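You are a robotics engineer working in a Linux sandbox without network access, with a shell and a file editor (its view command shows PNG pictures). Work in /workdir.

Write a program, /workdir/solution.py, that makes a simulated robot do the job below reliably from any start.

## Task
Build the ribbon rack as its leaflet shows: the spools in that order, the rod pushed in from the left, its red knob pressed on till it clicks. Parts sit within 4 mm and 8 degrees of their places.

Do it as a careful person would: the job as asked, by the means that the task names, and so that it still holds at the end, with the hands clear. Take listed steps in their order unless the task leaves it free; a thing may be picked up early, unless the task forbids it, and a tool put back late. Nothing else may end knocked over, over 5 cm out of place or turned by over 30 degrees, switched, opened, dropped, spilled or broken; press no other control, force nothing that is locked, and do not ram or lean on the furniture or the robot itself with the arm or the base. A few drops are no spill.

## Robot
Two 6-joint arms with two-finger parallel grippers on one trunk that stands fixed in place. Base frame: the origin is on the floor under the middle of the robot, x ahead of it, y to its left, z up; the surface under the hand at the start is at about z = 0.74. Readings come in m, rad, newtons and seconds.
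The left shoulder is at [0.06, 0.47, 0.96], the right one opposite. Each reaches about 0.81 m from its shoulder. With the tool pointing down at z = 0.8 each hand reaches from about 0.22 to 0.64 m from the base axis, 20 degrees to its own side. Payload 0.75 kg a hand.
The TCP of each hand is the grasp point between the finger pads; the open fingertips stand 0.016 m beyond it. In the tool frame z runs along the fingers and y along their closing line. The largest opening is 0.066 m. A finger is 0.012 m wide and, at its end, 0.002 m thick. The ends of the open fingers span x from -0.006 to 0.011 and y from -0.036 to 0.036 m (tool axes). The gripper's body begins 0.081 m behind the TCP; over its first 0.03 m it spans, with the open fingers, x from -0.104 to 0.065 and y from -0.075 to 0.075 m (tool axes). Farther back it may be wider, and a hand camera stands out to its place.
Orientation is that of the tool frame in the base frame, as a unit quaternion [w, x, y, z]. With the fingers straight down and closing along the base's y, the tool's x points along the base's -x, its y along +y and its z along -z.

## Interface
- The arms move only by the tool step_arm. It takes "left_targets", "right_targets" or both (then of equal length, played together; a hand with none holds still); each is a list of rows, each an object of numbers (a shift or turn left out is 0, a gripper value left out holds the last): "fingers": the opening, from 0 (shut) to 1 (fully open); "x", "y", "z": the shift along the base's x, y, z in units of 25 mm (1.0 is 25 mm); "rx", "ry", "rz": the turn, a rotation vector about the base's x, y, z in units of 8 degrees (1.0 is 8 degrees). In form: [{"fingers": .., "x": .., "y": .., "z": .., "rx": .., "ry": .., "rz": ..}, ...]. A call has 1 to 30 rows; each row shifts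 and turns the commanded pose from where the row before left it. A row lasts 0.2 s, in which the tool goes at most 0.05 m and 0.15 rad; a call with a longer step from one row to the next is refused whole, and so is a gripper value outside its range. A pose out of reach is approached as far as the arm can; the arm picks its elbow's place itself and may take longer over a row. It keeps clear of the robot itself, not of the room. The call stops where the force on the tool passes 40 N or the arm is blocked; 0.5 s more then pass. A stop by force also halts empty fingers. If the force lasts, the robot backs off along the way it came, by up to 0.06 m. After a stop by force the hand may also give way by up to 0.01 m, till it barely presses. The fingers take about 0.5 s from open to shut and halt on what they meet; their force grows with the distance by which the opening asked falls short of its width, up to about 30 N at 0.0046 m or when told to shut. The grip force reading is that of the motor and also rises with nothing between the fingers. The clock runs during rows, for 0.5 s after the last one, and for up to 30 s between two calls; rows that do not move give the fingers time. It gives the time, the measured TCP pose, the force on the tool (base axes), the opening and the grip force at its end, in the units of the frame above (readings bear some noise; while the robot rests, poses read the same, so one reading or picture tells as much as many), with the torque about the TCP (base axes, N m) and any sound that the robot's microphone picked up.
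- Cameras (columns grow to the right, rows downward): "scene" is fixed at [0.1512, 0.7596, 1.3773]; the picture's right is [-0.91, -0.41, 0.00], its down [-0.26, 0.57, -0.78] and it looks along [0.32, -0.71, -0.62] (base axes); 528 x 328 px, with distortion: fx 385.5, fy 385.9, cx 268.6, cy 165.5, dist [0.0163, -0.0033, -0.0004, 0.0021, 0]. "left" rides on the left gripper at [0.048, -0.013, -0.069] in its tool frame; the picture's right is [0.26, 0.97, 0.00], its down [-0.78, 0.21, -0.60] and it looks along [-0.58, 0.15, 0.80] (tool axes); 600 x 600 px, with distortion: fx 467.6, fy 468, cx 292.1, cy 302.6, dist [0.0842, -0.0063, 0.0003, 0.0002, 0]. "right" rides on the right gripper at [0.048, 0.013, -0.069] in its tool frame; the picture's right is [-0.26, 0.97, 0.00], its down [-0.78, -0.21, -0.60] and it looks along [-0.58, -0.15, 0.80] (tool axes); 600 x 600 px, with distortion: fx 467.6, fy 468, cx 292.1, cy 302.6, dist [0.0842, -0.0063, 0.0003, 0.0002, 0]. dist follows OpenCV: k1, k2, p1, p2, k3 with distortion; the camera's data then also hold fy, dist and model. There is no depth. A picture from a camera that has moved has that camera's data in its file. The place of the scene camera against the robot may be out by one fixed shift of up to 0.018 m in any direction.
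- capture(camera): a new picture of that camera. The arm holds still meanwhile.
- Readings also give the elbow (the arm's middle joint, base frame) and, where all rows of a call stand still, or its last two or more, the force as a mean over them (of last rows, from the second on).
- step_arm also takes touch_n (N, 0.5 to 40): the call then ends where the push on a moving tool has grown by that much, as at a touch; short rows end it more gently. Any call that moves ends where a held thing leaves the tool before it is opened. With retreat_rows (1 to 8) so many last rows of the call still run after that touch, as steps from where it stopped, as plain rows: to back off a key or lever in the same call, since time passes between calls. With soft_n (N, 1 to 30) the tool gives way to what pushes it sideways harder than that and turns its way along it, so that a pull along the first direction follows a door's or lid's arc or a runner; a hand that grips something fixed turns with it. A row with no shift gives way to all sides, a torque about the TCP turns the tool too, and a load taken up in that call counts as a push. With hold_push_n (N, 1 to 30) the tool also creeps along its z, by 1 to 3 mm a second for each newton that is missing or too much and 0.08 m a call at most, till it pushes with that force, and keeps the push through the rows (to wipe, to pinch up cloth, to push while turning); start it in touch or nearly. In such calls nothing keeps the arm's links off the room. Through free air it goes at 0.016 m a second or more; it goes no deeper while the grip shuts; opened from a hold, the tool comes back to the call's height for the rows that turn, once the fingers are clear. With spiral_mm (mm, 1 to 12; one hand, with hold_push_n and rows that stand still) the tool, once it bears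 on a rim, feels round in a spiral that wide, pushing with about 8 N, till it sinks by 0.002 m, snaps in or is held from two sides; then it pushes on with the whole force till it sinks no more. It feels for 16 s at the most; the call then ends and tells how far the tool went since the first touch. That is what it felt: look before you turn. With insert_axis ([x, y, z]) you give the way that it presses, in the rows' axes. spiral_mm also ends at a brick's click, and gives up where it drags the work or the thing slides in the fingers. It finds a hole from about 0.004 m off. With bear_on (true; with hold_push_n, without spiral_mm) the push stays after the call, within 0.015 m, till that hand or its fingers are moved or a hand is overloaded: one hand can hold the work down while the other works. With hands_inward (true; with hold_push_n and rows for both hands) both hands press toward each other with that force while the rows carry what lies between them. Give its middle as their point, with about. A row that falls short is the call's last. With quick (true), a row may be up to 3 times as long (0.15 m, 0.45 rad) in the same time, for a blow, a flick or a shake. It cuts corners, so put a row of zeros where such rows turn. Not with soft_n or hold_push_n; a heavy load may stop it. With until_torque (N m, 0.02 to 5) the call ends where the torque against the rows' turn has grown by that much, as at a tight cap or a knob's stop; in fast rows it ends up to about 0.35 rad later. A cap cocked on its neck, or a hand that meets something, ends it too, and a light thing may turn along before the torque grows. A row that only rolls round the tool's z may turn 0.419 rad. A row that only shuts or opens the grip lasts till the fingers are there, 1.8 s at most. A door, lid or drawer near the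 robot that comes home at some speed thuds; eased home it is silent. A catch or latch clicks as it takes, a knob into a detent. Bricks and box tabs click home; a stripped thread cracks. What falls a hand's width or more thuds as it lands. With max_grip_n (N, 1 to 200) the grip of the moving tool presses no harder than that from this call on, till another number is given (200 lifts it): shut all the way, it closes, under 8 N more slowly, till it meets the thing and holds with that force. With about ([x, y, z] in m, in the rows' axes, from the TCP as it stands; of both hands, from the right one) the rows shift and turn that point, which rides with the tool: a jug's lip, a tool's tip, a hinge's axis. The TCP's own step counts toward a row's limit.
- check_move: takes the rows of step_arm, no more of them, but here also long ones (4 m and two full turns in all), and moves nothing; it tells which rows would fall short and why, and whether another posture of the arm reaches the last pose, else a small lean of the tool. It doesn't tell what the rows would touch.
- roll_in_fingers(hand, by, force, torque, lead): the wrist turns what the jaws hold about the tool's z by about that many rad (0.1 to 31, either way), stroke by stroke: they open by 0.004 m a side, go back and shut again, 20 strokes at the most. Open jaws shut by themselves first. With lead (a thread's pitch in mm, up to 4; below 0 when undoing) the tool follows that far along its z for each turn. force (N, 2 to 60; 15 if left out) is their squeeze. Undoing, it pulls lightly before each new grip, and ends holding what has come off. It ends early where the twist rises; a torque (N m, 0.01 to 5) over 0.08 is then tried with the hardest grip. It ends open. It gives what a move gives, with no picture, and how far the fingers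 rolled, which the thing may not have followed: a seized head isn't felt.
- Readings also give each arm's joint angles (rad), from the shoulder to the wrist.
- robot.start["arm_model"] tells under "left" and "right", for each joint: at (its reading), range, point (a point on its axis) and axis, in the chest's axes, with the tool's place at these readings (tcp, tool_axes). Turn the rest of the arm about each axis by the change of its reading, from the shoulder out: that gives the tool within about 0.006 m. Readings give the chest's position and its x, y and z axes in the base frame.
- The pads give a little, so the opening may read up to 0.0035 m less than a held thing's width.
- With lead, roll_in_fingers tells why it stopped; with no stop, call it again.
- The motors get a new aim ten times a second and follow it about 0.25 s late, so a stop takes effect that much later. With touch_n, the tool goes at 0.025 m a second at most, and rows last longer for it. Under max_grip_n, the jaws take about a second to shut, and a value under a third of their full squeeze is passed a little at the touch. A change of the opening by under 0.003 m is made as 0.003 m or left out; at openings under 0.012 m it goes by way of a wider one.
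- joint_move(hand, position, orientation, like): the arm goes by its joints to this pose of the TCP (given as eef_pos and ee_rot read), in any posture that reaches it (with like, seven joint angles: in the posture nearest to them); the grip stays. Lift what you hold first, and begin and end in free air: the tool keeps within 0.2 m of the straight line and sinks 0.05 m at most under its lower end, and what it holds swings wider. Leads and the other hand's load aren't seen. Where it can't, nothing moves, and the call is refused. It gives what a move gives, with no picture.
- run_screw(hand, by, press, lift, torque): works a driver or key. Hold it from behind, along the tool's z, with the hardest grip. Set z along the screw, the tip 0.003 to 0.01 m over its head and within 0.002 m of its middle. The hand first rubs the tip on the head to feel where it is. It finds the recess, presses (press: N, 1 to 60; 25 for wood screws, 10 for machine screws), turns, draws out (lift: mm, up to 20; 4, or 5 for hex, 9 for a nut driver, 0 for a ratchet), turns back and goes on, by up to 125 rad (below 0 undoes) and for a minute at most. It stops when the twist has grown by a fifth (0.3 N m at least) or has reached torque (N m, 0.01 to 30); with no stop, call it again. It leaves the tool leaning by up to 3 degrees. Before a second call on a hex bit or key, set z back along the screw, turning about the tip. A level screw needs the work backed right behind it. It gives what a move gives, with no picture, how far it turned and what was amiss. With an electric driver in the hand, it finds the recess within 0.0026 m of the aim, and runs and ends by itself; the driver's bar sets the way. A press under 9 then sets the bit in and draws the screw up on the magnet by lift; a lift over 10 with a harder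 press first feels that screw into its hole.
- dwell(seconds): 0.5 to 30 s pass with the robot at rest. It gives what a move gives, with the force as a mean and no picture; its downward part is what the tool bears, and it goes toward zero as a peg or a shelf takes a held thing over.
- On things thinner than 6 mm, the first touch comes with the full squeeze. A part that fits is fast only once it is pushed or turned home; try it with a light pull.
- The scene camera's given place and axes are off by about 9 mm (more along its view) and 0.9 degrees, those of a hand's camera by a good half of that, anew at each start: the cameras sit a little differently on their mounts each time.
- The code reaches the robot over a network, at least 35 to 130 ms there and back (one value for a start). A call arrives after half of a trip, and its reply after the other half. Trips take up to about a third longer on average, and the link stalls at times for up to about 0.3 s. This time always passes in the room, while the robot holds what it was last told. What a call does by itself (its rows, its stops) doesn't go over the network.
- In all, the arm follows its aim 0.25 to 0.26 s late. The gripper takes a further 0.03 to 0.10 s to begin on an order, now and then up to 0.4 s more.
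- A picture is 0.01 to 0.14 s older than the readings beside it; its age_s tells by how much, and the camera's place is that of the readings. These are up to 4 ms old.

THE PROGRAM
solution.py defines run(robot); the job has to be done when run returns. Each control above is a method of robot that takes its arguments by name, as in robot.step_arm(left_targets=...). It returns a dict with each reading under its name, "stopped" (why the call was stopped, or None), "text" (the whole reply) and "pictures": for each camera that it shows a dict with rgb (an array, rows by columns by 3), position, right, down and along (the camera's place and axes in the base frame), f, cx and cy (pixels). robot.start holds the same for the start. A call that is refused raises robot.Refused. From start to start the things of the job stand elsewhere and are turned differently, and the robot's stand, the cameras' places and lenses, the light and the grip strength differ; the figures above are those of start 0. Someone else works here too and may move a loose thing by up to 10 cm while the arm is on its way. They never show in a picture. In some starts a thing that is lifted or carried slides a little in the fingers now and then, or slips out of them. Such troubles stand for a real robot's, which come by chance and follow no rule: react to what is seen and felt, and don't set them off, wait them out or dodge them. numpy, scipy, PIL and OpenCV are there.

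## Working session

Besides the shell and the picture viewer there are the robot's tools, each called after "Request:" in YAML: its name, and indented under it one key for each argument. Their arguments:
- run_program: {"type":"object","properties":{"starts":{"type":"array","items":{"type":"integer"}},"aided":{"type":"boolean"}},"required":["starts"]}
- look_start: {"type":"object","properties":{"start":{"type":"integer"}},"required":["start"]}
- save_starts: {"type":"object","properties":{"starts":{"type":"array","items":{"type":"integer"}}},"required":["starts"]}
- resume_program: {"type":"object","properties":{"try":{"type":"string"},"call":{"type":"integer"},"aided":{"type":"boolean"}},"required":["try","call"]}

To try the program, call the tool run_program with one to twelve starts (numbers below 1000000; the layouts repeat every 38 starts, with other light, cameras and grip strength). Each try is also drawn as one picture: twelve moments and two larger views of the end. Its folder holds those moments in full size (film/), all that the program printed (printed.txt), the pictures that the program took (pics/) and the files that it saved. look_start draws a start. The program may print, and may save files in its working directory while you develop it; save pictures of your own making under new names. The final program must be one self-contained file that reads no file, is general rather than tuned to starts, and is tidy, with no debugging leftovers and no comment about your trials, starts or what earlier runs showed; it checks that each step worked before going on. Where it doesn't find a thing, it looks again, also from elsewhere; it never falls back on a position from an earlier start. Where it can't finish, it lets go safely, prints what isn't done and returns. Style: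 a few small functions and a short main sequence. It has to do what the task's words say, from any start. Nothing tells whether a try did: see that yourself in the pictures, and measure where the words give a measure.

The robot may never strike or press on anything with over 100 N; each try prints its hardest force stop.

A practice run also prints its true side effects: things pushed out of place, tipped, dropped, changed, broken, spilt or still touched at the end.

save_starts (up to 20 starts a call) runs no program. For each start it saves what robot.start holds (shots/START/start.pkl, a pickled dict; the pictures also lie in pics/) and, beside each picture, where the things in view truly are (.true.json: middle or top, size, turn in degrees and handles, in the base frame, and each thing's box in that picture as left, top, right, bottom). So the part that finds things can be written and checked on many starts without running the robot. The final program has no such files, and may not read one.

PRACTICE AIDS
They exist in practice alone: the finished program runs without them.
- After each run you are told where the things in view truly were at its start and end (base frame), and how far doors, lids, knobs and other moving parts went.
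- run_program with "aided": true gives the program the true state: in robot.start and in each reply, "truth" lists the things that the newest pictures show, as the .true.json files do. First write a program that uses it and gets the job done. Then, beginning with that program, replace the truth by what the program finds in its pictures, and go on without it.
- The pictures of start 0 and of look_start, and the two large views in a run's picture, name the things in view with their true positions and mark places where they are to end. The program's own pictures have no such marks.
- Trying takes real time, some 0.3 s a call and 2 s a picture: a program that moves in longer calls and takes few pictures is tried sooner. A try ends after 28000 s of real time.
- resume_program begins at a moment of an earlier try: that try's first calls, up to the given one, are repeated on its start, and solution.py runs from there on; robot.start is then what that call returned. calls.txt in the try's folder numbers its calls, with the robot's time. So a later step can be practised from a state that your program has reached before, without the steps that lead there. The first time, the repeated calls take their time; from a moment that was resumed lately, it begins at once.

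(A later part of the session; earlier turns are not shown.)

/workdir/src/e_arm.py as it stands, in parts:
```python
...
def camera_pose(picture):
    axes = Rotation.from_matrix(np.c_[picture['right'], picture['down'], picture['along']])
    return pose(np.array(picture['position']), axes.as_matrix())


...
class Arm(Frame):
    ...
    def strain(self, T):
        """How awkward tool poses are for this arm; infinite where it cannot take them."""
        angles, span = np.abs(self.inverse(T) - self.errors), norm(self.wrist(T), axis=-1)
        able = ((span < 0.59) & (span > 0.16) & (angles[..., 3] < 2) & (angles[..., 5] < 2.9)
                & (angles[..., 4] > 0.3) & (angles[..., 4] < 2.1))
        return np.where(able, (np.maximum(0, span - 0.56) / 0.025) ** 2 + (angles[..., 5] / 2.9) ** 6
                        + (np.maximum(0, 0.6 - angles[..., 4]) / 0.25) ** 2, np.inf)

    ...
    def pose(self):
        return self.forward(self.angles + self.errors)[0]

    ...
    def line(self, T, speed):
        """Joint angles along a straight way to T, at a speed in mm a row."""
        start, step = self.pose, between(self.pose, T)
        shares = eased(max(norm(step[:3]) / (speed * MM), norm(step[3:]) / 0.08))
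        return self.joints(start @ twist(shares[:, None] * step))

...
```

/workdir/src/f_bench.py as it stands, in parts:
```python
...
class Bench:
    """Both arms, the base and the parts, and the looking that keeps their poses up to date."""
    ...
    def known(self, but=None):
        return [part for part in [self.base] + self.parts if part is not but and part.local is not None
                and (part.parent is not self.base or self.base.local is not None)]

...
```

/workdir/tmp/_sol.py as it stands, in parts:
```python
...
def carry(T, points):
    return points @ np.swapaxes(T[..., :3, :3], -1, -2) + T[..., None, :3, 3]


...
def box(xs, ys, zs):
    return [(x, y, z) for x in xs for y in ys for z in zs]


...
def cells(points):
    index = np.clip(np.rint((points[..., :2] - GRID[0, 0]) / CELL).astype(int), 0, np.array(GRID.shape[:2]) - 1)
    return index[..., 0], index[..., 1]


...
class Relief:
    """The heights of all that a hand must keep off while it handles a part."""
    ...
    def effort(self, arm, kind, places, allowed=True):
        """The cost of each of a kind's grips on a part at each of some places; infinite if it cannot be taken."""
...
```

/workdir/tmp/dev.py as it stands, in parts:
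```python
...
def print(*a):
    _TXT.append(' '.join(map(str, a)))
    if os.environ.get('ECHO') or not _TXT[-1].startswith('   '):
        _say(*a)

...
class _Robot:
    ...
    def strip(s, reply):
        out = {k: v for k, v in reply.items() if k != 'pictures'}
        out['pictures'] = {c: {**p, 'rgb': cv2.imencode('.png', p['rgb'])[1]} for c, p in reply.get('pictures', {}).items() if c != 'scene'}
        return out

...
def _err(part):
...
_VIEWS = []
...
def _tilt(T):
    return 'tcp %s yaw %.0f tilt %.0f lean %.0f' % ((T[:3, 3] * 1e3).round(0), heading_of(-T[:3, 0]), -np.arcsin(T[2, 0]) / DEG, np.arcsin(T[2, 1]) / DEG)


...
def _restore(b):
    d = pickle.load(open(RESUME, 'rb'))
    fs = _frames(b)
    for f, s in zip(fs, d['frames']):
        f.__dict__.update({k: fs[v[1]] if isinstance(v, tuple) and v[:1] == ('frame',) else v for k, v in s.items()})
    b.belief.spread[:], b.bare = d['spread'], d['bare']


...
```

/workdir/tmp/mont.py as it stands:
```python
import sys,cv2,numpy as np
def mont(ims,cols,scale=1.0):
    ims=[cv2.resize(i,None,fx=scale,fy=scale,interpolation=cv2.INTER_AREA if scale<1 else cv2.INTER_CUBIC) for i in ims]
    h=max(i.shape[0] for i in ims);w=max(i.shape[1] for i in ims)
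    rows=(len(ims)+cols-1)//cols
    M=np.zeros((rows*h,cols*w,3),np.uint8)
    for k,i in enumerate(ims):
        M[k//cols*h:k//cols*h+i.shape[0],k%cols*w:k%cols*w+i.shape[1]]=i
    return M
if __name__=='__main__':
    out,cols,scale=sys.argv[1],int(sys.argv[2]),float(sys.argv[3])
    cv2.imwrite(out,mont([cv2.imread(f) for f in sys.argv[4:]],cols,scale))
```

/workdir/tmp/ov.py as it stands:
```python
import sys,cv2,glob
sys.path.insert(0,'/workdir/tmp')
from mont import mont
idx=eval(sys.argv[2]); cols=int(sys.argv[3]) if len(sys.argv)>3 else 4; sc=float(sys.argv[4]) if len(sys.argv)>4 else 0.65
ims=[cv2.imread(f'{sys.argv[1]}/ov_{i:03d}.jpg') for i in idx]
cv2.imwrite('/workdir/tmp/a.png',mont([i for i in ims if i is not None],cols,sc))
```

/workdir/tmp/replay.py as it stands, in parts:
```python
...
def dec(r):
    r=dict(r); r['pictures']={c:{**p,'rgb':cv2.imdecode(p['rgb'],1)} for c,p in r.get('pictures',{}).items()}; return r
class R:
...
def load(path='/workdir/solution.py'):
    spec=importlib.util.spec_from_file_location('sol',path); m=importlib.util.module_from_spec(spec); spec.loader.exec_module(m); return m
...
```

```bash
cd /workdir; sed -n '192,230p' runs/024_start13/log.txt | cut -c1-170; cp runs/024_start0/ov_033.jpg tmp/rp/ov_000.jpg; for i in 1 2 3 4 5 6 7; do cp runs/024_start13/ov_0$((27+i)).jpg tmp/rp/ov_00$i.jpg; done; python3 tmp/ov.py tmp/rp "range(8)" 4 0.65
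```

```text
not seated right end plate [ 2.2 -1.9  7.1]
   ov31 #153 r base             NO m 0.07 d 0.23 sh 0.20 step [ 0.1 -0.7 -0.2 -0.   0.  -0.1] at [441.8 -49.  762.2] yaw 90.9 ERR [ -2.2   6.  -33.8] (yaw -91.0 tilt 18)
   ov31 #153 r right end plate  ok m 0.67 d 0.66 sh 0.38 step [-0.4  0.3  0.3  0.6  0.1  0. ] at [ 433.5 -129.   850.1] yaw 91.3 ERR [ 1.5  7.  -3.9] (yaw -90.0 tilt 7)
   == locate #153 t=281 base
   ov32 #155 r right end plate  ok m 0.63 d 0.83 sh 0.39 step [ 0.2 -0.1  0.2 -0.2  0.6 -0.2] at [313.1 -56.9 914.4] yaw 105.1 ERR [-0.9  4.1 -3.6] (yaw -76.0 tilt 24)
   ov32 #155 r knob             ok m 0.98 d 0.93 sh 1.00 step [-0.3 -0.3  0.1 -0.1  0.   0.1] at [357.3  90.2 751. ] yaw -121.8 ERR [-3.7  5.2  0. ] (yaw 128.0 tilt 90)
   ov33 #157 r right end plate  ok m 0.69 d 0.80 sh 0.39 step [ 0.1 -0.1  0.1 -0.1  0.5 -0. ] at [261.4 -11.5 952.2] yaw 90.5 ERR [-1.6  3.5 -3.8] (yaw -91.0 tilt 19)
   ov33 #157 r rod              NO m 1.00 d 1.00 sh 0.06 step [-0.2  0.  -0.   0.   0.  -0. ] at [262.2  38.  747.4] yaw 111.7 ERR [-2.8  3.  -0.6] (yaw 112.0 tilt 92)
   ov33 #157 r knob             ok m 1.00 d 0.93 sh 1.00 step [ 0.1 -0.2 -0.1 -0.   0.  -0.1] at [357.3  90.2 751. ] yaw -121.9 ERR [-3.7  5.2  0. ] (yaw 128.0 tilt 90)
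   ov34 #159 r right end plate  ok m 0.95 d 0.88 sh 0.39 step [ 0.2  0.   0.1 -0.   0.7 -0.1] at [ 404.9 -190.   976.4] yaw 179.8 ERR [ 1.9  5.  -2.6] (yaw -1.0 tilt 29)
   ov34 #159 r yellow spool     ok m 0.84 d 0.80 sh 0.79 step [-0.1  0.5  0.4 -0.1  0.  -0.1] at [ 539.8 -216.3  770.6] yaw -105.1 ERR [ 0.8  7.7 -0.4] (yaw 164.0 tilt 90
   ov34 #159 r rod              NO m 1.00 d 0.83 sh 0.10 step [-0.5 -0.1  0.1 -0.   0.   0. ] at [262.1  38.  747.4] yaw 111.7 ERR [-2.9  3.  -0.6] (yaw 112.0 tilt 92)
   ov35 #161 r right end plate  ok m 0.97 d 0.84 sh 0.38 step [ 0.1  0.1  0.  -0.   0.7 -0.1] at [ 245.  -119.7  990.1] yaw -179.9 ERR [ 1.   3.3 -2.9] (yaw -1.0 tilt 34)
   ov36 #164 l rod              ok m 0.80 d 0.83 sh 1.00 step [ 0.2  0.7 -0.7  0.2  0.1  0.3] at [262.2  37.9 747.3] yaw 111.7 ERR [-2.8  2.9 -0.7] (yaw 112.0 tilt 92)
   ov36 #164 l knob             ok m 0.92 d 0.85 sh 1.00 step [-0.1  0.1  0.5  0.   0.  -0.1] at [357.3  90.1 751.1] yaw -121.9 ERR [-3.7  5.1  0.1] (yaw 128.0 tilt 90)
   ov36 #164 l base             ok m 0.97 d 0.94 sh 0.71 step [ 0.  -0.   0.3 -0.  -0.1 -0. ] at [440.7 -63.  762. ] yaw 88.7 ERR [-1.3  6.   0. ] (yaw -92.0 tilt 0)
   ov37 #167 r right end plate  ok m 0.94 d 0.90 sh 0.38 step [ 0.  -0.   0.   0.   0.3  0. ] at [328.6 -98.2 925.7] yaw 119.8 ERR [-0.4  3.8 -3.3] (yaw -61.0 tilt 30)
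   ov37 #167 r rod              ok m 0.96 d 0.95 sh 0.28 step [ 0.8  0.4  0.4  0.1 -0.1  0. ] at [262.2  38.  747.3] yaw 111.7 ERR [-2.8  3.  -0.7] (yaw 112.0 tilt 92)
   ov37 #167 r knob             ok m 0.94 d 0.90 sh 0.71 step [ 0.7  0.1 -1.9  0.   0.   0.1] at [357.3  90.  751. ] yaw -121.9 ERR [-3.7  5.   0. ] (yaw 128.0 tilt 90)
   ov38 #169 r right end plate  ok m 0.94 d 0.87 sh 0.38 step [ 0.  -0.   0.   0.1  0.2  0. ] at [280.7 -27.1 963.5] yaw 90.4 ERR [-1.3  2.9 -1.5] (yaw -91.0 tilt 24)
   ov38 #169 r rod              NO m 1.00 d 1.00 sh 0.09 step [-1.  -0.  -0.2 -0.   0.1 -0. ] at [262.2  38.  747.3] yaw 111.7 ERR [-2.8  3.  -0.7] (yaw 112.0 tilt 92)
   ov38 #169 r knob             ok m 1.00 d 0.96 sh 1.00 step [ 0.1  0.2 -0.2  0.  -0.   0. ] at [357.3  90.  751. ] yaw -121.9 ERR [-3.7  5.   0. ] (yaw 128.0 tilt 90)
   ov39 #171 r right end plate  ok m 1.00 d 0.89 sh 0.38 step [ 0.1  0.1  0.1  0.   0.3 -0. ] at [ 404.8 -201.3  980.2] yaw 179.6 ERR [ 1.8  4.7 -0.8] (yaw -1.0 tilt 28)
   ov39 #171 r yellow spool     ok m 0.88 d 0.80 sh 0.84 step [-0.5  0.6  0.7  0.2  0.1 -0.2] at [ 539.7 -216.5  770.6] yaw -105.3 ERR [ 0.7  7.5 -0.4] (yaw 164.0 tilt 90
   ov39 #171 r purple spool     ok m 0.94 d 1.00 sh 0.46 step [-0.  -0.4  0.4  0.1 -0.   0.1] at [ 529.9 -251.   771.3] yaw 73.0 ERR [0.9 8.  0.3] (yaw 164.0 tilt 90)
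   ov39 #171 r rod              NO m 1.00 d 0.89 sh 0.07 step [-0.6  0.   0.4 -0.   0.   0. ] at [262.2  38.  747.3] yaw 111.7 ERR [-2.8  3.  -0.7] (yaw 112.0 tilt 92)
   ov40 #173 r right end plate  ok m 1.00 d 0.88 sh 0.38 step [ 0.1  0.1  0.   0.   0.3 -0. ] at [ 241.6 -123.1  990.9] yaw -179.8 ERR [ 0.6  1.9 -1.1] (yaw -1.0 tilt 35)
   ov41 #176 l rod              ok m 0.70 d 0.74 sh 1.00 step [-0.3  0.  -0.2  0.1  0.1  0.3] at [262.2  38.  747.2] yaw 111.8 ERR [-2.8  3.  -0.8] (yaw 112.0 tilt 92)
   ov41 #176 l knob             ok m 0.93 d 0.86 sh 1.00 step [-0.2  0.4  0.2  0.   0.  -0.1] at [357.2  89.9 751.1] yaw -122.0 ERR [-3.8  4.9  0.1] (yaw 128.0 tilt 90)
   ov41 #176 l base             ok m 0.99 d 0.95 sh 0.72 step [ 0.   0.   0.2  0.  -0.1  0. ] at [440.2 -63.4 762. ] yaw 88.5 ERR [-1.8  5.6  0. ] (yaw -92.0 tilt 0)
   ov42 #179 r right end plate  ok m 0.94 d 0.91 sh 0.38 step [0.1 0.1 0.  0.  0.1 0. ] at [ 360.2 -148.8  926.6] yaw 149.9 ERR [ 0.2  3.2 -0.4] (yaw -31.0 tilt 27)
   ov42 #179 r rod              ok m 0.98 d 0.97 sh 0.32 step [-0.7 -0.  -0.3 -0.   0.1 -0. ] at [262.2  38.  747.2] yaw 111.8 ERR [-2.8  3.  -0.8] (yaw 112.0 tilt 92)
   ov43 #181 r right end plate  ok m 0.94 d 0.91 sh 0.38 step [ 0.1  0.   0.1  0.1 -0.   0. ] at [278.5 -27.9 965. ] yaw 90.1 ERR [-1.5  4.1 -0. ] (yaw -91.0 tilt 22)
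   ov43 #181 r rod              NO m 1.00 d 1.00 sh 0.11 step [-0.1  0.  -0.1 -0.   0.   0. ] at [262.2  38.  747.2] yaw 111.8 ERR [-2.8  3.  -0.8] (yaw 112.0 tilt 92)
   ov43 #181 r knob             ok m 1.00 d 0.96 sh 1.00 step [ 0.2 -0.8  0.6 -0.2 -0.   0. ] at [357.2  89.9 751.1] yaw -122.0 ERR [-3.8  4.9  0.1] (yaw 128.0 tilt 90)
   ov44 #183 r right end plate  ok m 0.95 d 0.86 sh 0.39 step [ 0.1  0.1  0.   0.   0.1 -0.1] at [ 404.3 -203.4  980.8] yaw 179.9 ERR [ 1.3  3.6 -0.2] (yaw -1.0 tilt 26)
   ov44 #183 r yellow spool     ok m 0.91 d 0.79 sh 0.78 step [-0.1  0.5  0.2  0.   0.  -0.1] at [ 539.6 -216.5  770.7] yaw -105.3 ERR [ 0.6  7.5 -0.3] (yaw 164.0 tilt 90
   ov44 #183 r purple spool     ok m 0.93 d 1.00 sh 0.40 step [-0.  -0.2  0.3 -0.1 -0.   0. ] at [ 529.8 -251.1  771.3] yaw 73.0 ERR [0.8 7.9 0.3] (yaw 164.0 tilt 90)
   ov45 #185 r right end plate  ok m 0.97 d 0.86 sh 0.39 step [ 0.1  0.2  0.   0.   0.1 -0. ] at [ 244.3 -120.4  990.9] yaw 179.7 ERR [ 1.3  2.6 -0.1] (yaw -1.0 tilt 32)
```

View /workdir/tmp/a.png

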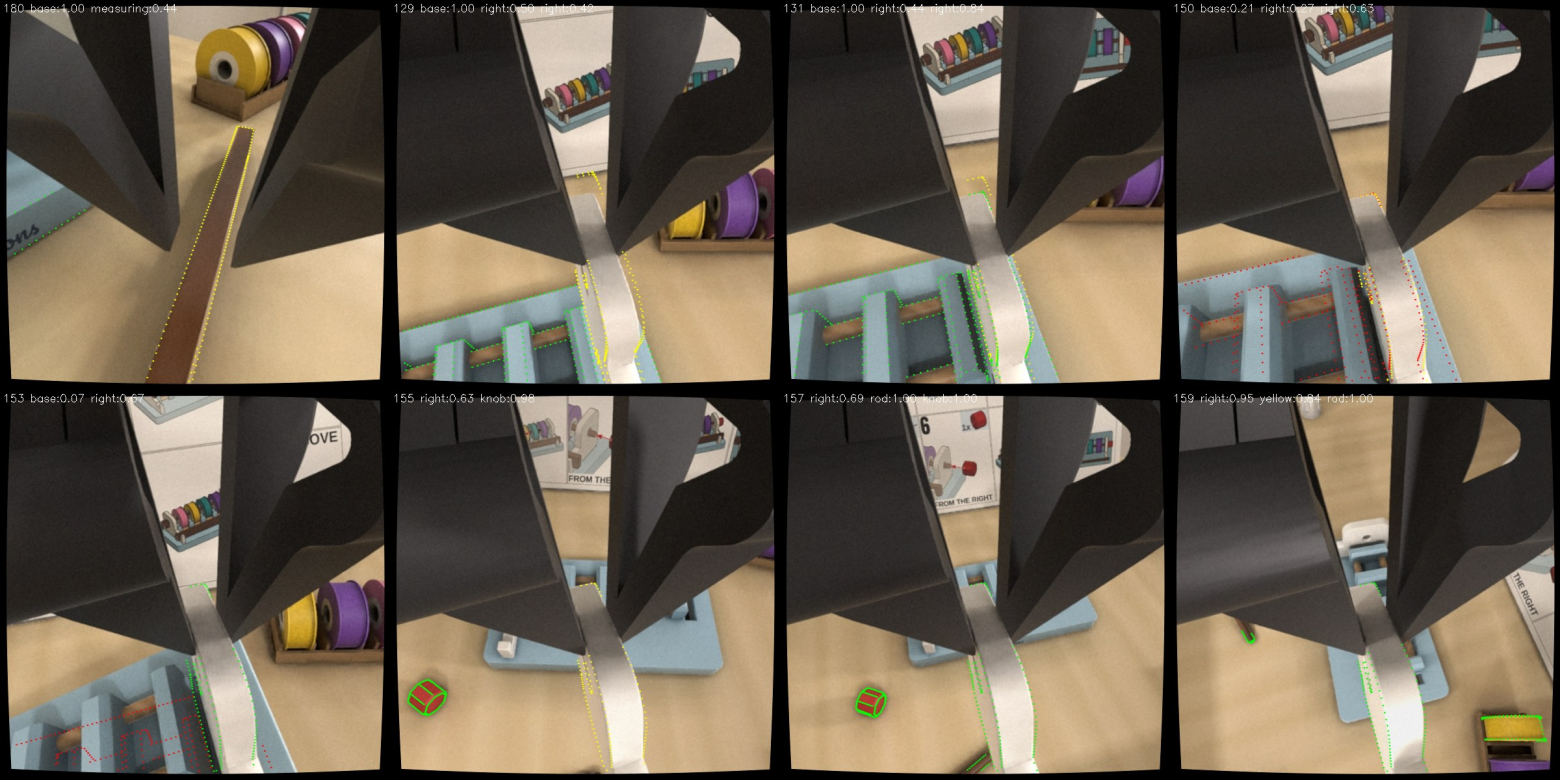

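```bash
cd /workdir; cat > tmp/sl.py <<'E'
"""sl.py RUNS: in-hand fits whose height error or step is large"""
import sys,re
for run in sys.argv[1:]:
    held=None; out=[]
    for l in open(run+'/log.txt'):
        m=re.match(r'\s+== (put|set_down|thread|press) #\d+ t=\d+ \w+ (.*) tcp',l)
        if m: held=m.group(2); first=True; out.append([m.group(1)[:3],held.split()[0]]); continue
        m=re.match(r'\s+ov\d+ #(\d+) \w (.{16}) (ok|NO) m ([\d.]+).*step \[(.*?)\] at .*ERR \[(.*?)\] \(yaw (\S+) tilt (\d+)',l)
        if m and held and m.group(2).strip()==held and first:
            first=False; out[-1]+=[m.group(3),m.group(4),'dz',m.group(6).split()[2],'t',m.group(8)]
    print(run[5:],' | '.join(' '.join(o) for o in out))
E
python3 tmp/sl.py runs/021_start{0,1,2,5,8,13} runs/024_start{0,8,13,34} runs/017* runs/011*
```

```text
021_start0 
021_start1 set left ok 0.97 dz -0.5 t 1 | put left ok 0.92 dz -0.1 t 1 | put right ok 0.92 dz -1.6 t 1 | put measuring ok 0.90 dz -1.4 t 1 | put pink ok 0.88 dz 0.2 t 90 | put yellow ok 0.87 dz -0.4 t 90 | put teal ok 0.74 dz 0. t 92 | put purple ok 0.87 dz -1. t 89
021_start2 set left ok 0.99 dz -1.6 t 1 | put left ok 0.96 dz -0.2 t 1 | put right ok 1.00 dz -1. t 1 | put measuring ok 0.88 dz -1. t 1 | set pink ok 0.87 dz -0.8 t 89 | put pink ok 0.85 dz 0.1 t 89 | set yellow ok 0.63 dz -0.1 t 93 | put yellow ok 0.92 dz 0.5 t 90 | set teal ok 0.69 dz -1.2 t 90 | put teal ok 0.75 dz 0.3 t 89 | put purple ok 0.89 dz 0.9 t 90 | thr rod NO 0.53 dz 1. t 90 | set knob ok 0.95 dz -0.7 t 89 | pre knob ok 0.84 dz -0.3 t 91
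021_start5 set left ok 0.96 dz 0.2 t 2 | put left ok 0.99 dz 0.1 t 1 | set left NO 0.49 dz 3.3 t 2 | put left ok 0.94 dz 0.3 t 1 | put right ok 0.95 dz -0.7 t 0 | put measuring ok 0.83 dz -0.9 t 1 | set pink NO 0.46 dz 6. t 90 | put pink ok 0.58 dz 3.1 t 90 | set yellow ok 0.83 dz 0.1 t 90 | put yellow ok 0.88 dz -0.3 t 89 | put teal ok 0.64 dz -0.2 t 92 | put purple ok 0.74 dz 0.2 t 92 | set rod ok 0.99 dz 0.9 t 92
021_start8 put left ok 0.84 dz -1.3 t 2 | put right ok 0.90 dz -1.2 t 2 | put measuring ok 0.92 dz -0.6 t 1 | put pink ok 0.83 dz 0.4 t 92 | put yellow ok 0.91 dz -0.4 t 92 | put teal ok 0.93 dz 0.2 t 91
021_start13 set left ok 0.91 dz -0.6 t 1 | put left ok 0.93 dz -0.5 t 1 | put right ok 0.97 dz -1. t 2 | put measuring ok 0.75 dz -1.6 t 1 | put pink ok 0.73 dz -0.5 t 92 | put yellow ok 0.79 dz 0. t 91 | put teal ok 0.71 dz 1.4 t 91
024_start0 set left ok 1.00 dz -1.7 t 1 | put left ok 0.93 dz -0.2 t 2 | set right ok 0.98 dz -1.7 t 1 | put right ok 0.92 dz -0.6 t 1
024_start8 put left ok 0.82 dz -1.4 t 1 | put right ok 0.91 dz -0.8 t 2 | put measuring ok 0.95 dz -1.4 t 1 | put pink ok 0.74 dz 0.1 t 92 | put yellow ok 0.90 dz -0.2 t 91 | put teal NO 0.38 dz 10.1 t 93 | put purple ok 0.92 dz -1. t 88 | set rod ok 1.00 dz 3.6 t 92 | thr rod NO 0.05 dz 23.2 t 103 | set rod ok 0.24 dz -3.1 t 91 | thr rod ok 0.48 dz -1.6 t 89 | put measuring ok 0.63 dz -1. t 2 | set measuring NO 0.11 dz -5.8 t 8 | put measuring ok 0.85 dz 3.1 t 1 | set measuring
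024_start13 set left ok 0.90 dz -0.8 t 1 | put left ok 0.92 dz -0. t 1 | put right NO 0.50 dz 11.2 t 1 | set right
024_start34 set left ok 0.99 dz -1.2 t 1 | put left ok 0.97 dz -0.7 t 0 | put right ok 0.96 dz -0.8 t 1 | put measuring ok 1.00 dz -1.2 t 1 | set pink NO 0.29 dz 2.6 t 92 | put pink ok 0.81 dz -0.1 t 91 | put yellow ok 0.80 dz -0.4 t 91 | set teal ok 0.56 dz -0.8 t 92 | put teal ok 0.65 dz -0.1 t 92
017_start1 
017_start2 
017_start3 Traceback (most recent call last):
  File "/workdir/tmp/sl.py", line 5, in <module>
    for l in open(run+'/log.txt'):
             ~~~~^^^^^^^^^^^^^^^^
FileNotFoundError: [Errno 2] No such file or directory: 'runs/011_start12/log.txt'
```

```bash
cd /workdir; cat > tmp/fd.py <<'E'
"""fd.py RUNS: feeds within put, one line each"""
import sys,re
for run in sys.argv[1:]:
    on=False; row=[]
    for l in open(run+'/log.txt'):
        m=re.match(r'\s+== (\w+) #(\d+) t=\d+ (\w+ \w+)?',l)
        if m:
            if row: print('  ',' '.join(row)); row=[]
            on=m.group(1)=='put' and int(m.group(2))<500
            if on: print(run[5:],m.group(2),m.group(3))
        if not on: continue
        m=re.match(r'\s+feed \[(.*)\]',l)
        if m:
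            v=[float(x) for x in m.group(1).split()]
            if v[2]<26: row.append('%.0f(%.1f,%.1f)'%(v[2],v[0],v[1]))
        elif row: print('  ',' '.join(row)); row=[]
        if re.match(r'\s*(down|held|not)',l): print('      ',l.strip())
E
python3 tmp/fd.py runs/024_start{0,8,34}; sed -n '179,231p' runs/024_start8/log.txt | grep "measuring\|base" | cut -c1-170
```

```text
024_start0 66 left left
   26(-0.1,0.7) 23(0.4,0.5) 20(1.1,0.0) 17(1.4,0.1) 16(-0.6,-0.2) 14(-0.1,-0.2) 8(-0.4,-0.2) 3(-0.4,-0.1) 2(-0.0,-0.1) 2(0.0,-0.1) 2(0.1,-0.2) 2(0.2,-0.2)
       down [ 0.3 -0.7 -0.2]
024_start0 146 left right
   24(-0.4,1.0) 20(0.3,0.3) 18(1.3,-0.4) 16(0.7,0.7) 16(1.2,0.3) 15(0.9,-0.2) 15(1.2,-0.2) 12(1.6,0.3) 7(1.4,0.2) 2(1.6,0.4) 1(1.7,0.3) 1(1.7,0.3) 1(1.8,0.2)
       down [ 1.9  0.1 -0.9]
024_start8 42 right left
   22(-0.2,-1.1) 19(-0.3,-2.1) 17(0.2,-1.2) 16(0.2,-1.0) 14(0.4,0.3) 11(0.9,0.5) 6(0.6,0.3)
       down [ 1.6  0.3 -1.2]
024_start8 82 right right
   25(-2.0,-1.3) 23(-0.9,-0.5) 21(-0.3,0.4) 17(1.1,-0.5) 17(1.6,0.4) 17(1.7,1.2) 14(0.0,-0.3) 11(0.1,-0.1) 5(-0.8,-0.2) 2(-0.4,-0.1) 2(-0.3,0.0) 1(-0.3,0.0) 1(-0.3,0.1)
       down [ 0.9  0.3 -0.9]
024_start8 131 right measuring
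   26(-0.1,0.7) 22(-0.5,0.5) 20(-1.4,0.8) 19(-0.2,0.9) 16(0.6,-0.6) 12(1.0,-0.7) 10(1.6,-0.1) 10(1.7,-0.1) 9(1.7,0.2) 7(1.6,0.2) 5(1.7,-0.1) 5(1.9,0.1) 5(2.0,0.2) 5(2.1,0.2)
       down [2.4 0.4 2.2]
       not seated measuring bar [2.4 0.4 2.2]
   23(-2.0,-1.9) 20(-1.9,-1.2) 20(1.8,-0.8) 18(2.0,-1.6) 17(1.4,1.1) 15(0.6,0.6) 15(0.7,1.0) 14(-0.0,0.8) 10(-0.7,-0.5) 6(-0.4,-0.3) 3(0.4,0.3) 1(0.2,0.2) 1(0.2,0.3) 1(0.2,0.3) 1(0.3,0.3)
       down [ 0.7 -0.2 -1. ]
024_start8 204 right pink
   24(-0.1,0.3) 22(-0.6,1.4) 19(-1.5,-0.5) 16(0.4,-1.1) 14(1.4,0.5) 9(1.1,-0.4) 9(1.1,-0.4) 9(1.0,-0.2) 9(0.7,0.1)
       held up pink spool [0.6 0.4 6.5]
   9(-5.5,-0.7) 8(-4.5,0.8) 8(-4.0,1.1) 8(-3.7,1.4) 8(-3.7,1.5)
       down [-2.5  0.8 -0.1]
024_start8 254 right yellow
   24(0.2,-0.1) 20(0.4,0.2) 19(0.6,0.4) 19(1.0,1.0) 18(0.8,0.6) 9(-0.4,-0.7) 3(-0.0,-0.4) 3(0.7,0.6) 3(0.8,0.7) 3(1.0,0.7)
       down [1.5 0.7 0.3]
024_start8 300 right teal
   26(-1.9,-0.4) 24(0.2,0.0) 22(0.3,1.3) 21(0.3,1.1) 18(0.8,-0.2) 16(1.9,-0.9) 7(-0.1,-1.8) 4(1.5,-0.8) 4(1.3,-1.0) 3(1.7,-0.1) 3(1.6,0.9) 2(1.5,1.0) 2(1.4,1.0)
       down [1.6 0.9 0.2]
024_start8 345 right purple
   25(-0.8,-0.9) 24(-0.7,-0.6) 20(-0.1,-0.3) 18(1.2,0.7) 14(3.3,-0.0) 8(1.8,-0.6) 4(2.8,-0.1) 4(2.8,-0.1) 4(2.8,0.2) 4(2.9,0.4)
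       down [3.8 0.7 1.9]
       not seated purple spool [3.8 0.7 1.9]
   24(0.5,-0.7) 22(-0.4,-0.7) 19(-0.5,-0.4) 15(-0.6,-0.6) 12(0.1,0.2) 7(0.2,0.3) 3(0.1,0.3) 3(0.1,0.4) 3(0.1,0.5) 3(0.1,0.5)
       down [0.4 1.2 0.8]
024_start34 66 left left
   25(-0.1,-1.1) 20(-0.6,1.1) 17(-0.2,0.6) 15(-0.1,0.3) 10(0.6,0.2) 7(1.3,0.3) 2(1.3,0.3) 2(1.5,0.3) 2(1.5,0.3) 2(1.6,0.2)
       down [ 1.  -0.  -0.3]
024_start34 119 left right
   25(-0.2,1.3) 23(0.1,0.9) 20(1.3,-0.1) 18(1.5,0.1) 18(0.8,0.5) 17(-0.5,-0.6) 16(-0.1,-0.8) 16(-0.1,-1.0) 16(-0.1,-1.0) 12(0.5,0.2) 4(0.1,0.8) 1(-0.1,0.7) 1(0.0,0.7) 1(0.1,0.7) 1(0.1,0.5)
       down [ 0.5  0.3 -0.9]
024_start34 169 left measuring
   26(1.5,-0.4) 25(-0.0,-0.2) 23(0.2,0.4) 19(0.1,0.5) 16(0.7,0.1) 12(-0.5,-0.3) 9(-0.2,-0.7) 5(-0.6,-0.5)
       down [ 0.6  0.1 -1.7]
024_start34 245 left pink
   26(1.0,-1.7) 24(0.7,-1.0) 22(-1.3,-0.8) 21(-1.1,0.7) 18(0.2,1.1) 12(-0.7,0.7) 8(0.6,0.5) 3(0.6,0.6) 3(0.6,0.5) 3(0.7,0.4) 3(0.7,0.2)
       down [ 0.1 -0.3  1. ]
024_start34 293 left yellow
   24(0.3,-0.1) 23(2.0,-1.3) 21(1.2,-0.6) 19(0.7,-0.2) 14(-0.2,0.9) 10(-0.3,-0.4) 7(1.2,-0.2) 4(2.2,-0.4) 4(2.1,-0.2) 4(1.6,-0.2) 3(1.3,-0.3)
       down [ 1.7 -0.3  1.4]
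024_start34 375 left teal
   25(-0.9,1.5) 23(-0.3,0.7) 20(0.9,1.3) 22(3.0,-1.1) 20(1.0,-1.3) 17(-1.0,0.1) 15(0.0,-0.1) 9(-1.7,1.2) 4(-2.6,0.8) 3(-0.8,-0.0) 3(-0.1,-0.4) 3(0.0,-0.5) 3(0.0,-0.6)
       down [ 0.1 -0.4  0.4]
   == put #131 t=222 right measuring bar tcp [355. -51. 791.] yaw 90 tilt 15 lean -0
   ov27 #133 r base             ok m 1.00 d 0.91 sh 0.30 step [-0.1 -0.   0.1 -0.   0.1  0.1] at [396.2 -51.2 762. ] yaw 89.8 ERR [ 4.2  2.8 -0. ] (yaw -91.0 tilt 0)
   ov27 #133 r measuring bar    ok m 0.95 d 0.99 sh 0.31 step [-0.2  0.4 -0.8  0.6 -0.2  0.1] at [356.3 -47.  843.6] yaw 90.3 ERR [ 4.3  2.  -1.4] (yaw -91.0 tilt 1)
   ov28 #135 r base             ok m 1.00 d 0.89 sh 0.22 step [ 0.2 -0.1 -0.4 -0.   0.1  0.1] at [396.3 -51.3 762. ] yaw 89.9 ERR [ 4.3  2.7 -0. ] (yaw -91.0 tilt 0)
   ov28 #135 r measuring bar    ok m 0.82 d 0.93 sh 0.31 step [ 0.   0.1 -0.5  0.2 -0.   0. ] at [356.5 -51.7 807.4] yaw 89.7 ERR [ 4.5  1.3 -1.6] (yaw -91.0 tilt 1)
   ov29 #152 r base             NO m 1.00 d 0.86 sh 0.12 step [ 0.4  0.2 -0.2 -0.  -0.  -0. ] at [396.3 -51.3 762. ] yaw 89.9 ERR [ 4.3  2.7 -0. ] (yaw -91.0 tilt 0)
   ov29 #152 r measuring bar    ok m 0.76 d 0.92 sh 0.31 step [ 0.   0.2 -0.1  3.6  0.1 -0.3] at [358.6 -50.7 778.8] yaw 89.4 ERR [ 4.6  2.3 -2.2] (yaw -92.0 tilt 3)
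not seated measuring bar [2.4 0.4 2.2]
   ov30 #155 r base             ok m 1.00 d 0.85 sh 0.32 step [-0.6 -0.   0.2  0.   0.1  0.1] at [396.4 -51.3 762. ] yaw 89.9 ERR [4.4 2.7 0. ] (yaw -91.0 tilt 0)
   ov30 #155 r measuring bar    ok m 0.97 d 1.00 sh 0.31 step [ 0.1 -0.1 -0.   0.2  0.  -0.1] at [355.9 -50.3 844.4] yaw 89.5 ERR [ 3.9  1.7 -2.6] (yaw -92.0 tilt 1)
   ov31 #157 r base             ok m 1.00 d 0.92 sh 0.22 step [-0.1  0.  -0.3 -0.   0.   0.1] at [396.4 -51.2 762. ] yaw 89.9 ERR [4.4 2.8 0. ] (yaw -91.0 tilt 0)
   ov31 #157 r measuring bar    ok m 0.86 d 0.92 sh 0.31 step [ 0. -0. -0. -0. -0.  0.] at [357.2 -50.4 807.8] yaw 90.0 ERR [ 4.2  1.6 -2.2] (yaw -91.0 tilt 1)
   ov32 #176 r measuring bar    ok m 0.79 d 0.96 sh 0.31 step [ 0.1 -0.3  0.3 -0.3  0.1 -0.2] at [356.7 -51.3 775.7] yaw 89.6 ERR [ 4.7  0.7 -2.3] (yaw -91.0 tilt 1)
```

```bash
cd /workdir; ls runs/024_start34/ck*; cat > tmp/pl.py <<'E'
import sys,pickle,numpy as np,os,time
sys.path.insert(0,'/workdir/tmp')
import replay
os.chdir('/workdir/tmp/rp')
run='/workdir/runs/'+sys.argv[1]
m=replay.load(); m._flush=lambda:m._VIEWS.clear(); m._dump=lambda b:0
L=pickle.load(open(run+'/log.pkl','rb'))
m.RESUME=f'{run}/ck_{int(sys.argv[2]):03d}.pkl'
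b=m.Bench(m._Robot(replay.R(L))); m._restore(b)
part=b.parts[int(sys.argv[3])]; kind=part.kind
print(part.name,m._err(part))
rel=m.Relief(b,part)
for arm in b.arms:
    T=part.pose@kind.grips
    s=arm.strain(T); c=rel.effort(arm,kind,part.pose[None])[0]
    for i in np.flatnonzero(np.isfinite(s)&(T[:,2,2]<-0.6)):
        apart=(kind.widths[i]+m.PLAY)/2*np.sign(m.FINGERS)*(0,1,0)
        P=np.r_[m.FINGERS+apart,m.BODY]; p=m.carry(T[i],P); d=p[:,2]-rel.known[m.cells(p)]
        print(arm.side,kind.widths[i],m._tilt(T[i]),'strain %.1f cost %.1f'%(s[i],c[i]),'worst',(P[d.argmin()]*1e3).round(),round(d.min()*1e3,1))
E
python3 tmp/pl.py 024_start34 $(ls runs/024_start34/ck* | tail -1 | grep -o '[0-9]*.pkl' | cut -c1-3) 6
```

```text
runs/024_start34/ck_000.pkl
runs/024_start34/ck_016.pkl
runs/024_start34/ck_092.pkl
runs/024_start34/ck_147.pkl
runs/024_start34/ck_191.pkl
runs/024_start34/ck_272.pkl
runs/024_start34/ck_321.pkl
runs/024_start34/ck_402.pkl
runs/024_start34/ck_406.pkl
runs/024_start34/ck_410.pkl
runs/024_start34/ck_414.pkl
runs/024_start34/ck_418.pkl
runs/024_start34/ck_422.pkl
runs/024_start34/ck_426.pkl
runs/024_start34/ck_430.pkl
purple spool at [575.7  -0.2 770.9] yaw -87.2
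left 0.02 tcp [551.  -1. 786.] yaw -177 tilt -50 lean -0 strain 1.3 cost inf worst [-62. -75. -81.] -25.8
right 0.02 tcp [551.  -1. 786.] yaw -177 tilt -50 lean -0 strain 0.3 cost inf worst [-62. -75. -81.] -25.8
right 0.02 tcp [552.  -1. 788.] yaw -177 tilt -45 lean -0 strain 0.7 cost inf worst [-62. -75. -81.] -14.8
right 0.02 tcp [554.  -1. 790.] yaw -177 tilt -40 lean -0 strain 1.5 cost inf worst [-62. -75. -81.] -4.0
right 0.02 tcp [558.  -1. 795.] yaw 3 tilt 45 lean 0 strain 1.0 cost inf worst [ 65.  75. -81.] -10.6
right 0.02 tcp [556.  -1. 793.] yaw 3 tilt 50 lean 0 strain 0.4 cost inf worst [ 65.  75. -81.] -21.2
```

```bash
cd /workdir; cat > tmp/hb.py <<'E'
import sys,pickle,numpy as np,cv2
sys.path.insert(0,'/workdir/tmp')
import replay
from mont import mont
m=replay.load()
ims=[]
boxes=eval(sys.argv[2])
for run,c,cam in eval(sys.argv[1]):
    if run=='shots': r=pickle.load(open(f'/workdir/shots/{c}/start.pkl','rb'))
    else: r=replay.dec(pickle.load(open(f'/workdir/runs/{run}/log.pkl','rb'))[c][2]); 
    pic=r['pictures'][cam]; im=(255*(pic['rgb'][...,::-1]/255.)**0.6).astype(np.uint8)
    k=2 if cam!='scene' else 4
    im=cv2.resize(im,None,fx=k,fy=k,interpolation=cv2.INTER_CUBIC)
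    C=m.inv(m.camera_pose(pic)); us=[]
    if run!='shots':
        L=pickle.load(open(f'/workdir/runs/{run}/log.pkl','rb')); r=[x[2] for x in L[:c+1] if 'left_eef_pos' in x[2]][-1]
    for side in ['left','right']:
        if side==cam: continue
        T=m.pose(np.array(r[side+'_eef_pos']),m.Rotation.from_quat(np.roll(r[side+'_ee_rot'],-1)).as_matrix())
        for b in boxes:
            P=m.carry(C@T,np.array(m.box(*b))*1e-3); u=(P[:,:2]/P[:,2:]*pic['f']+(pic['cx'],pic['cy']))*k
            for i in range(8):
                for j in (1,2,4):
                    if not i&j: cv2.line(im,tuple(u[i].astype(int)),tuple(u[i|j].astype(int)),(0,255,0),1,cv2.LINE_AA)
            us+=list(u)
        u=np.mean(us[-8*len(boxes):],0).astype(int); im2=cv2.copyMakeBorder(im,600,600,600,600,0)
        if 0<u[0]<im.shape[1] and 0<u[1]<im.shape[0]:
            crop=im2[u[1]+350:u[1]+850,u[0]+350:u[0]+850]
            ims.append(crop if cam=='scene' else crop[::-1,::-1])
cv2.imwrite('/workdir/tmp/a.png',mont(ims,3,1))
E
python3 tmp/hb.py "[('shots',s,'scene') for s in (900007,900009,900010,900012,0)]" "[((-104,65),(-75,75),(-81,-111))]"
```

```text
(no output)
```

View /workdir/tmp/a.png

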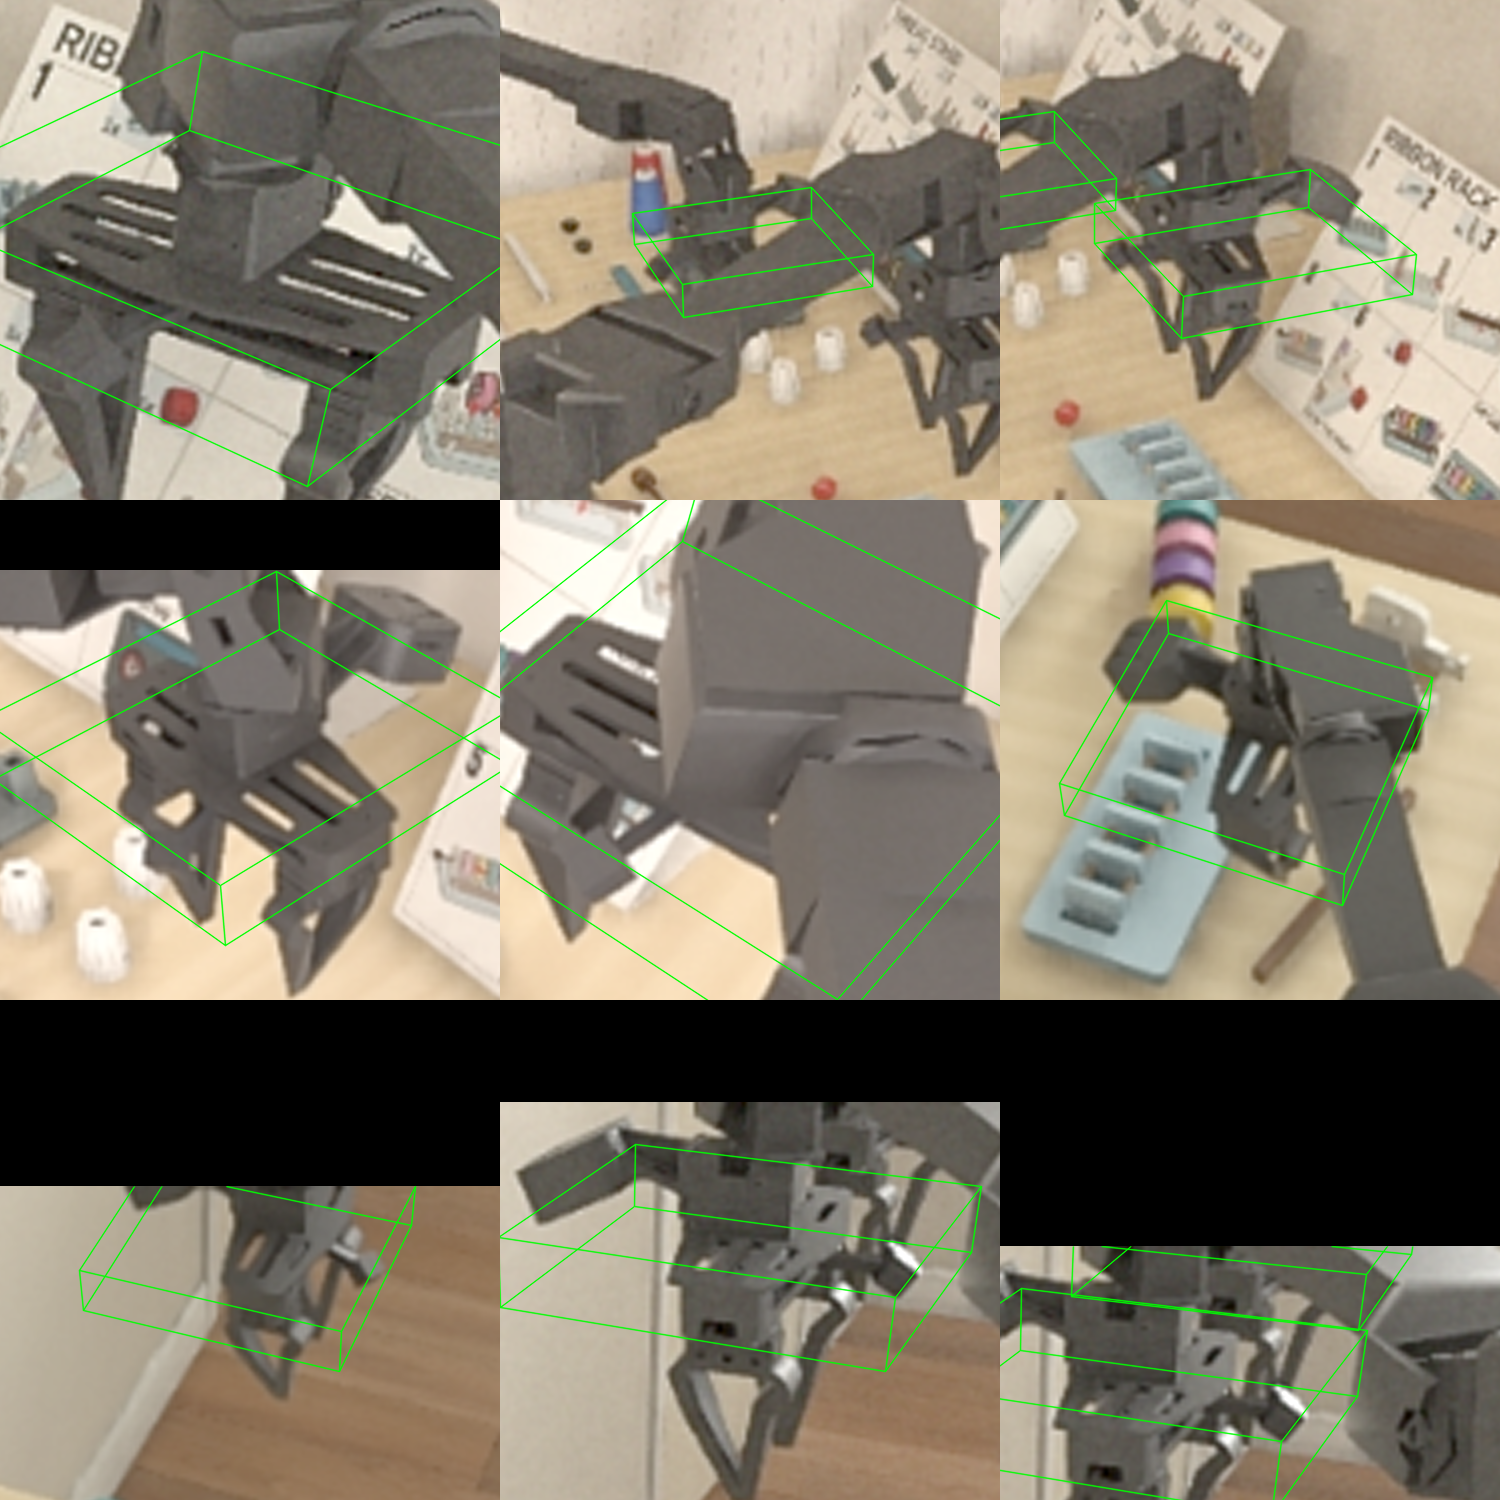

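```bash
cd /workdir; python3 tmp/hb.py "[('shots',900010,'scene'),('shots',0,'scene'),('024_start8',453,'right'),('024_start8',475,'right'),('024_start8',549,'right'),('shots',900012,'scene')]" "[((-35,35),(-75,75),(-62,-95)),((-104,-35),(-25,25),(-85,-135)),((35,70),(-32,32),(-55,-95))]"
```

```text
Traceback (most recent call last):
  File "/workdir/tmp/hb.py", line 11, in <module>
    pic=r['pictures'][cam]; im=(255*(pic['rgb'][...,::-1]/255.)**0.6).astype(np.uint8)
        ~~~~~~~~~~~~~^^^^^
KeyError: 'right'
```

View /workdir/tmp/a.png

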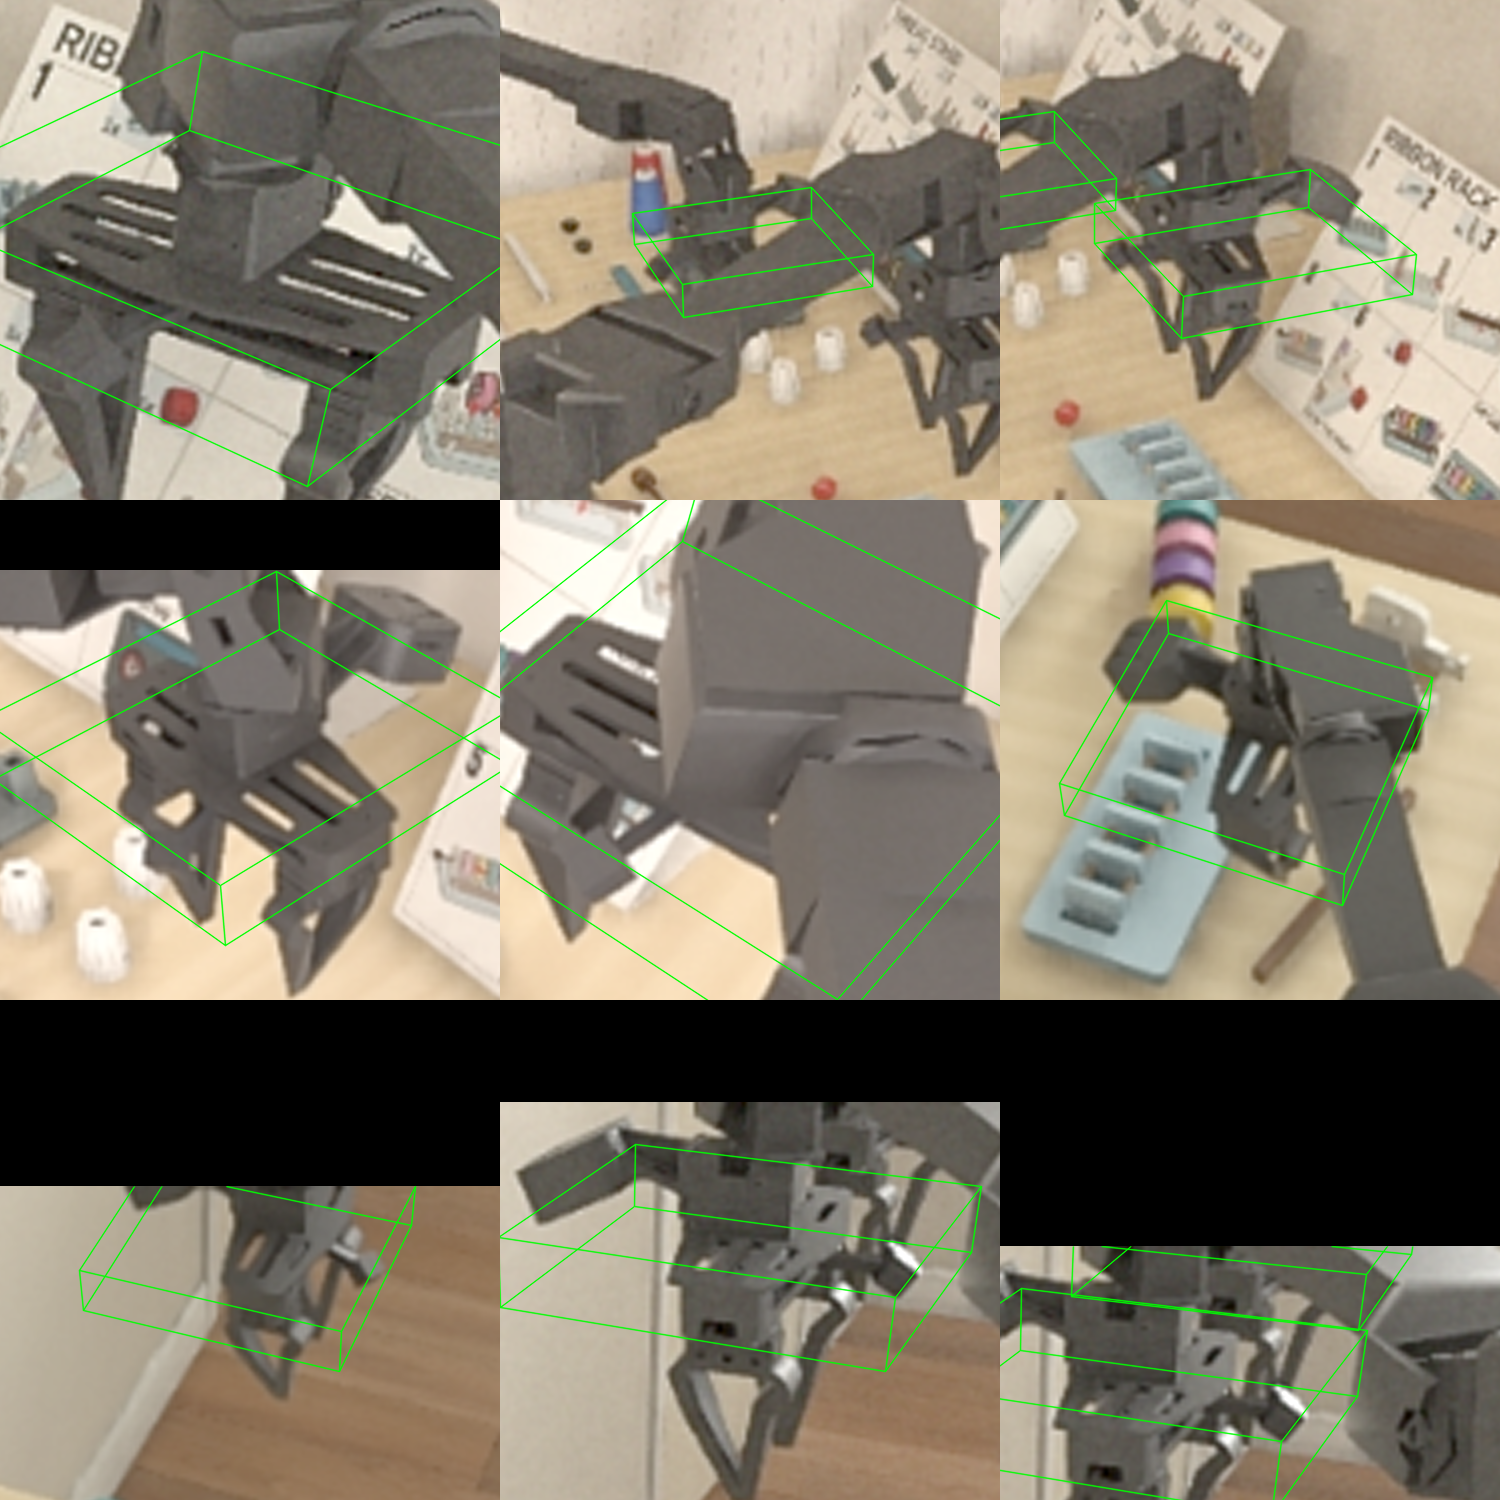

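```bash
cd /workdir; python3 tmp/hb.py "[('shots',900010,'scene'),('024_start8',453,'right'),('024_start8',468,'right'),('024_start8',549,'right')]" "[((-35,35),(-75,75),(-62,-95)),((-104,-35),(-25,25),(-85,-135)),((35,70),(-32,32),(-55,-95))]" && python3 -c "
import cv2; a=cv2.imread('/workdir/tmp/a.png'); cv2.imwrite('/workdir/tmp/a.png',cv2.resize(a,None,fx=.8,fy=.8,interpolation=cv2.INTER_AREA))"
```

```text
(no output)
```

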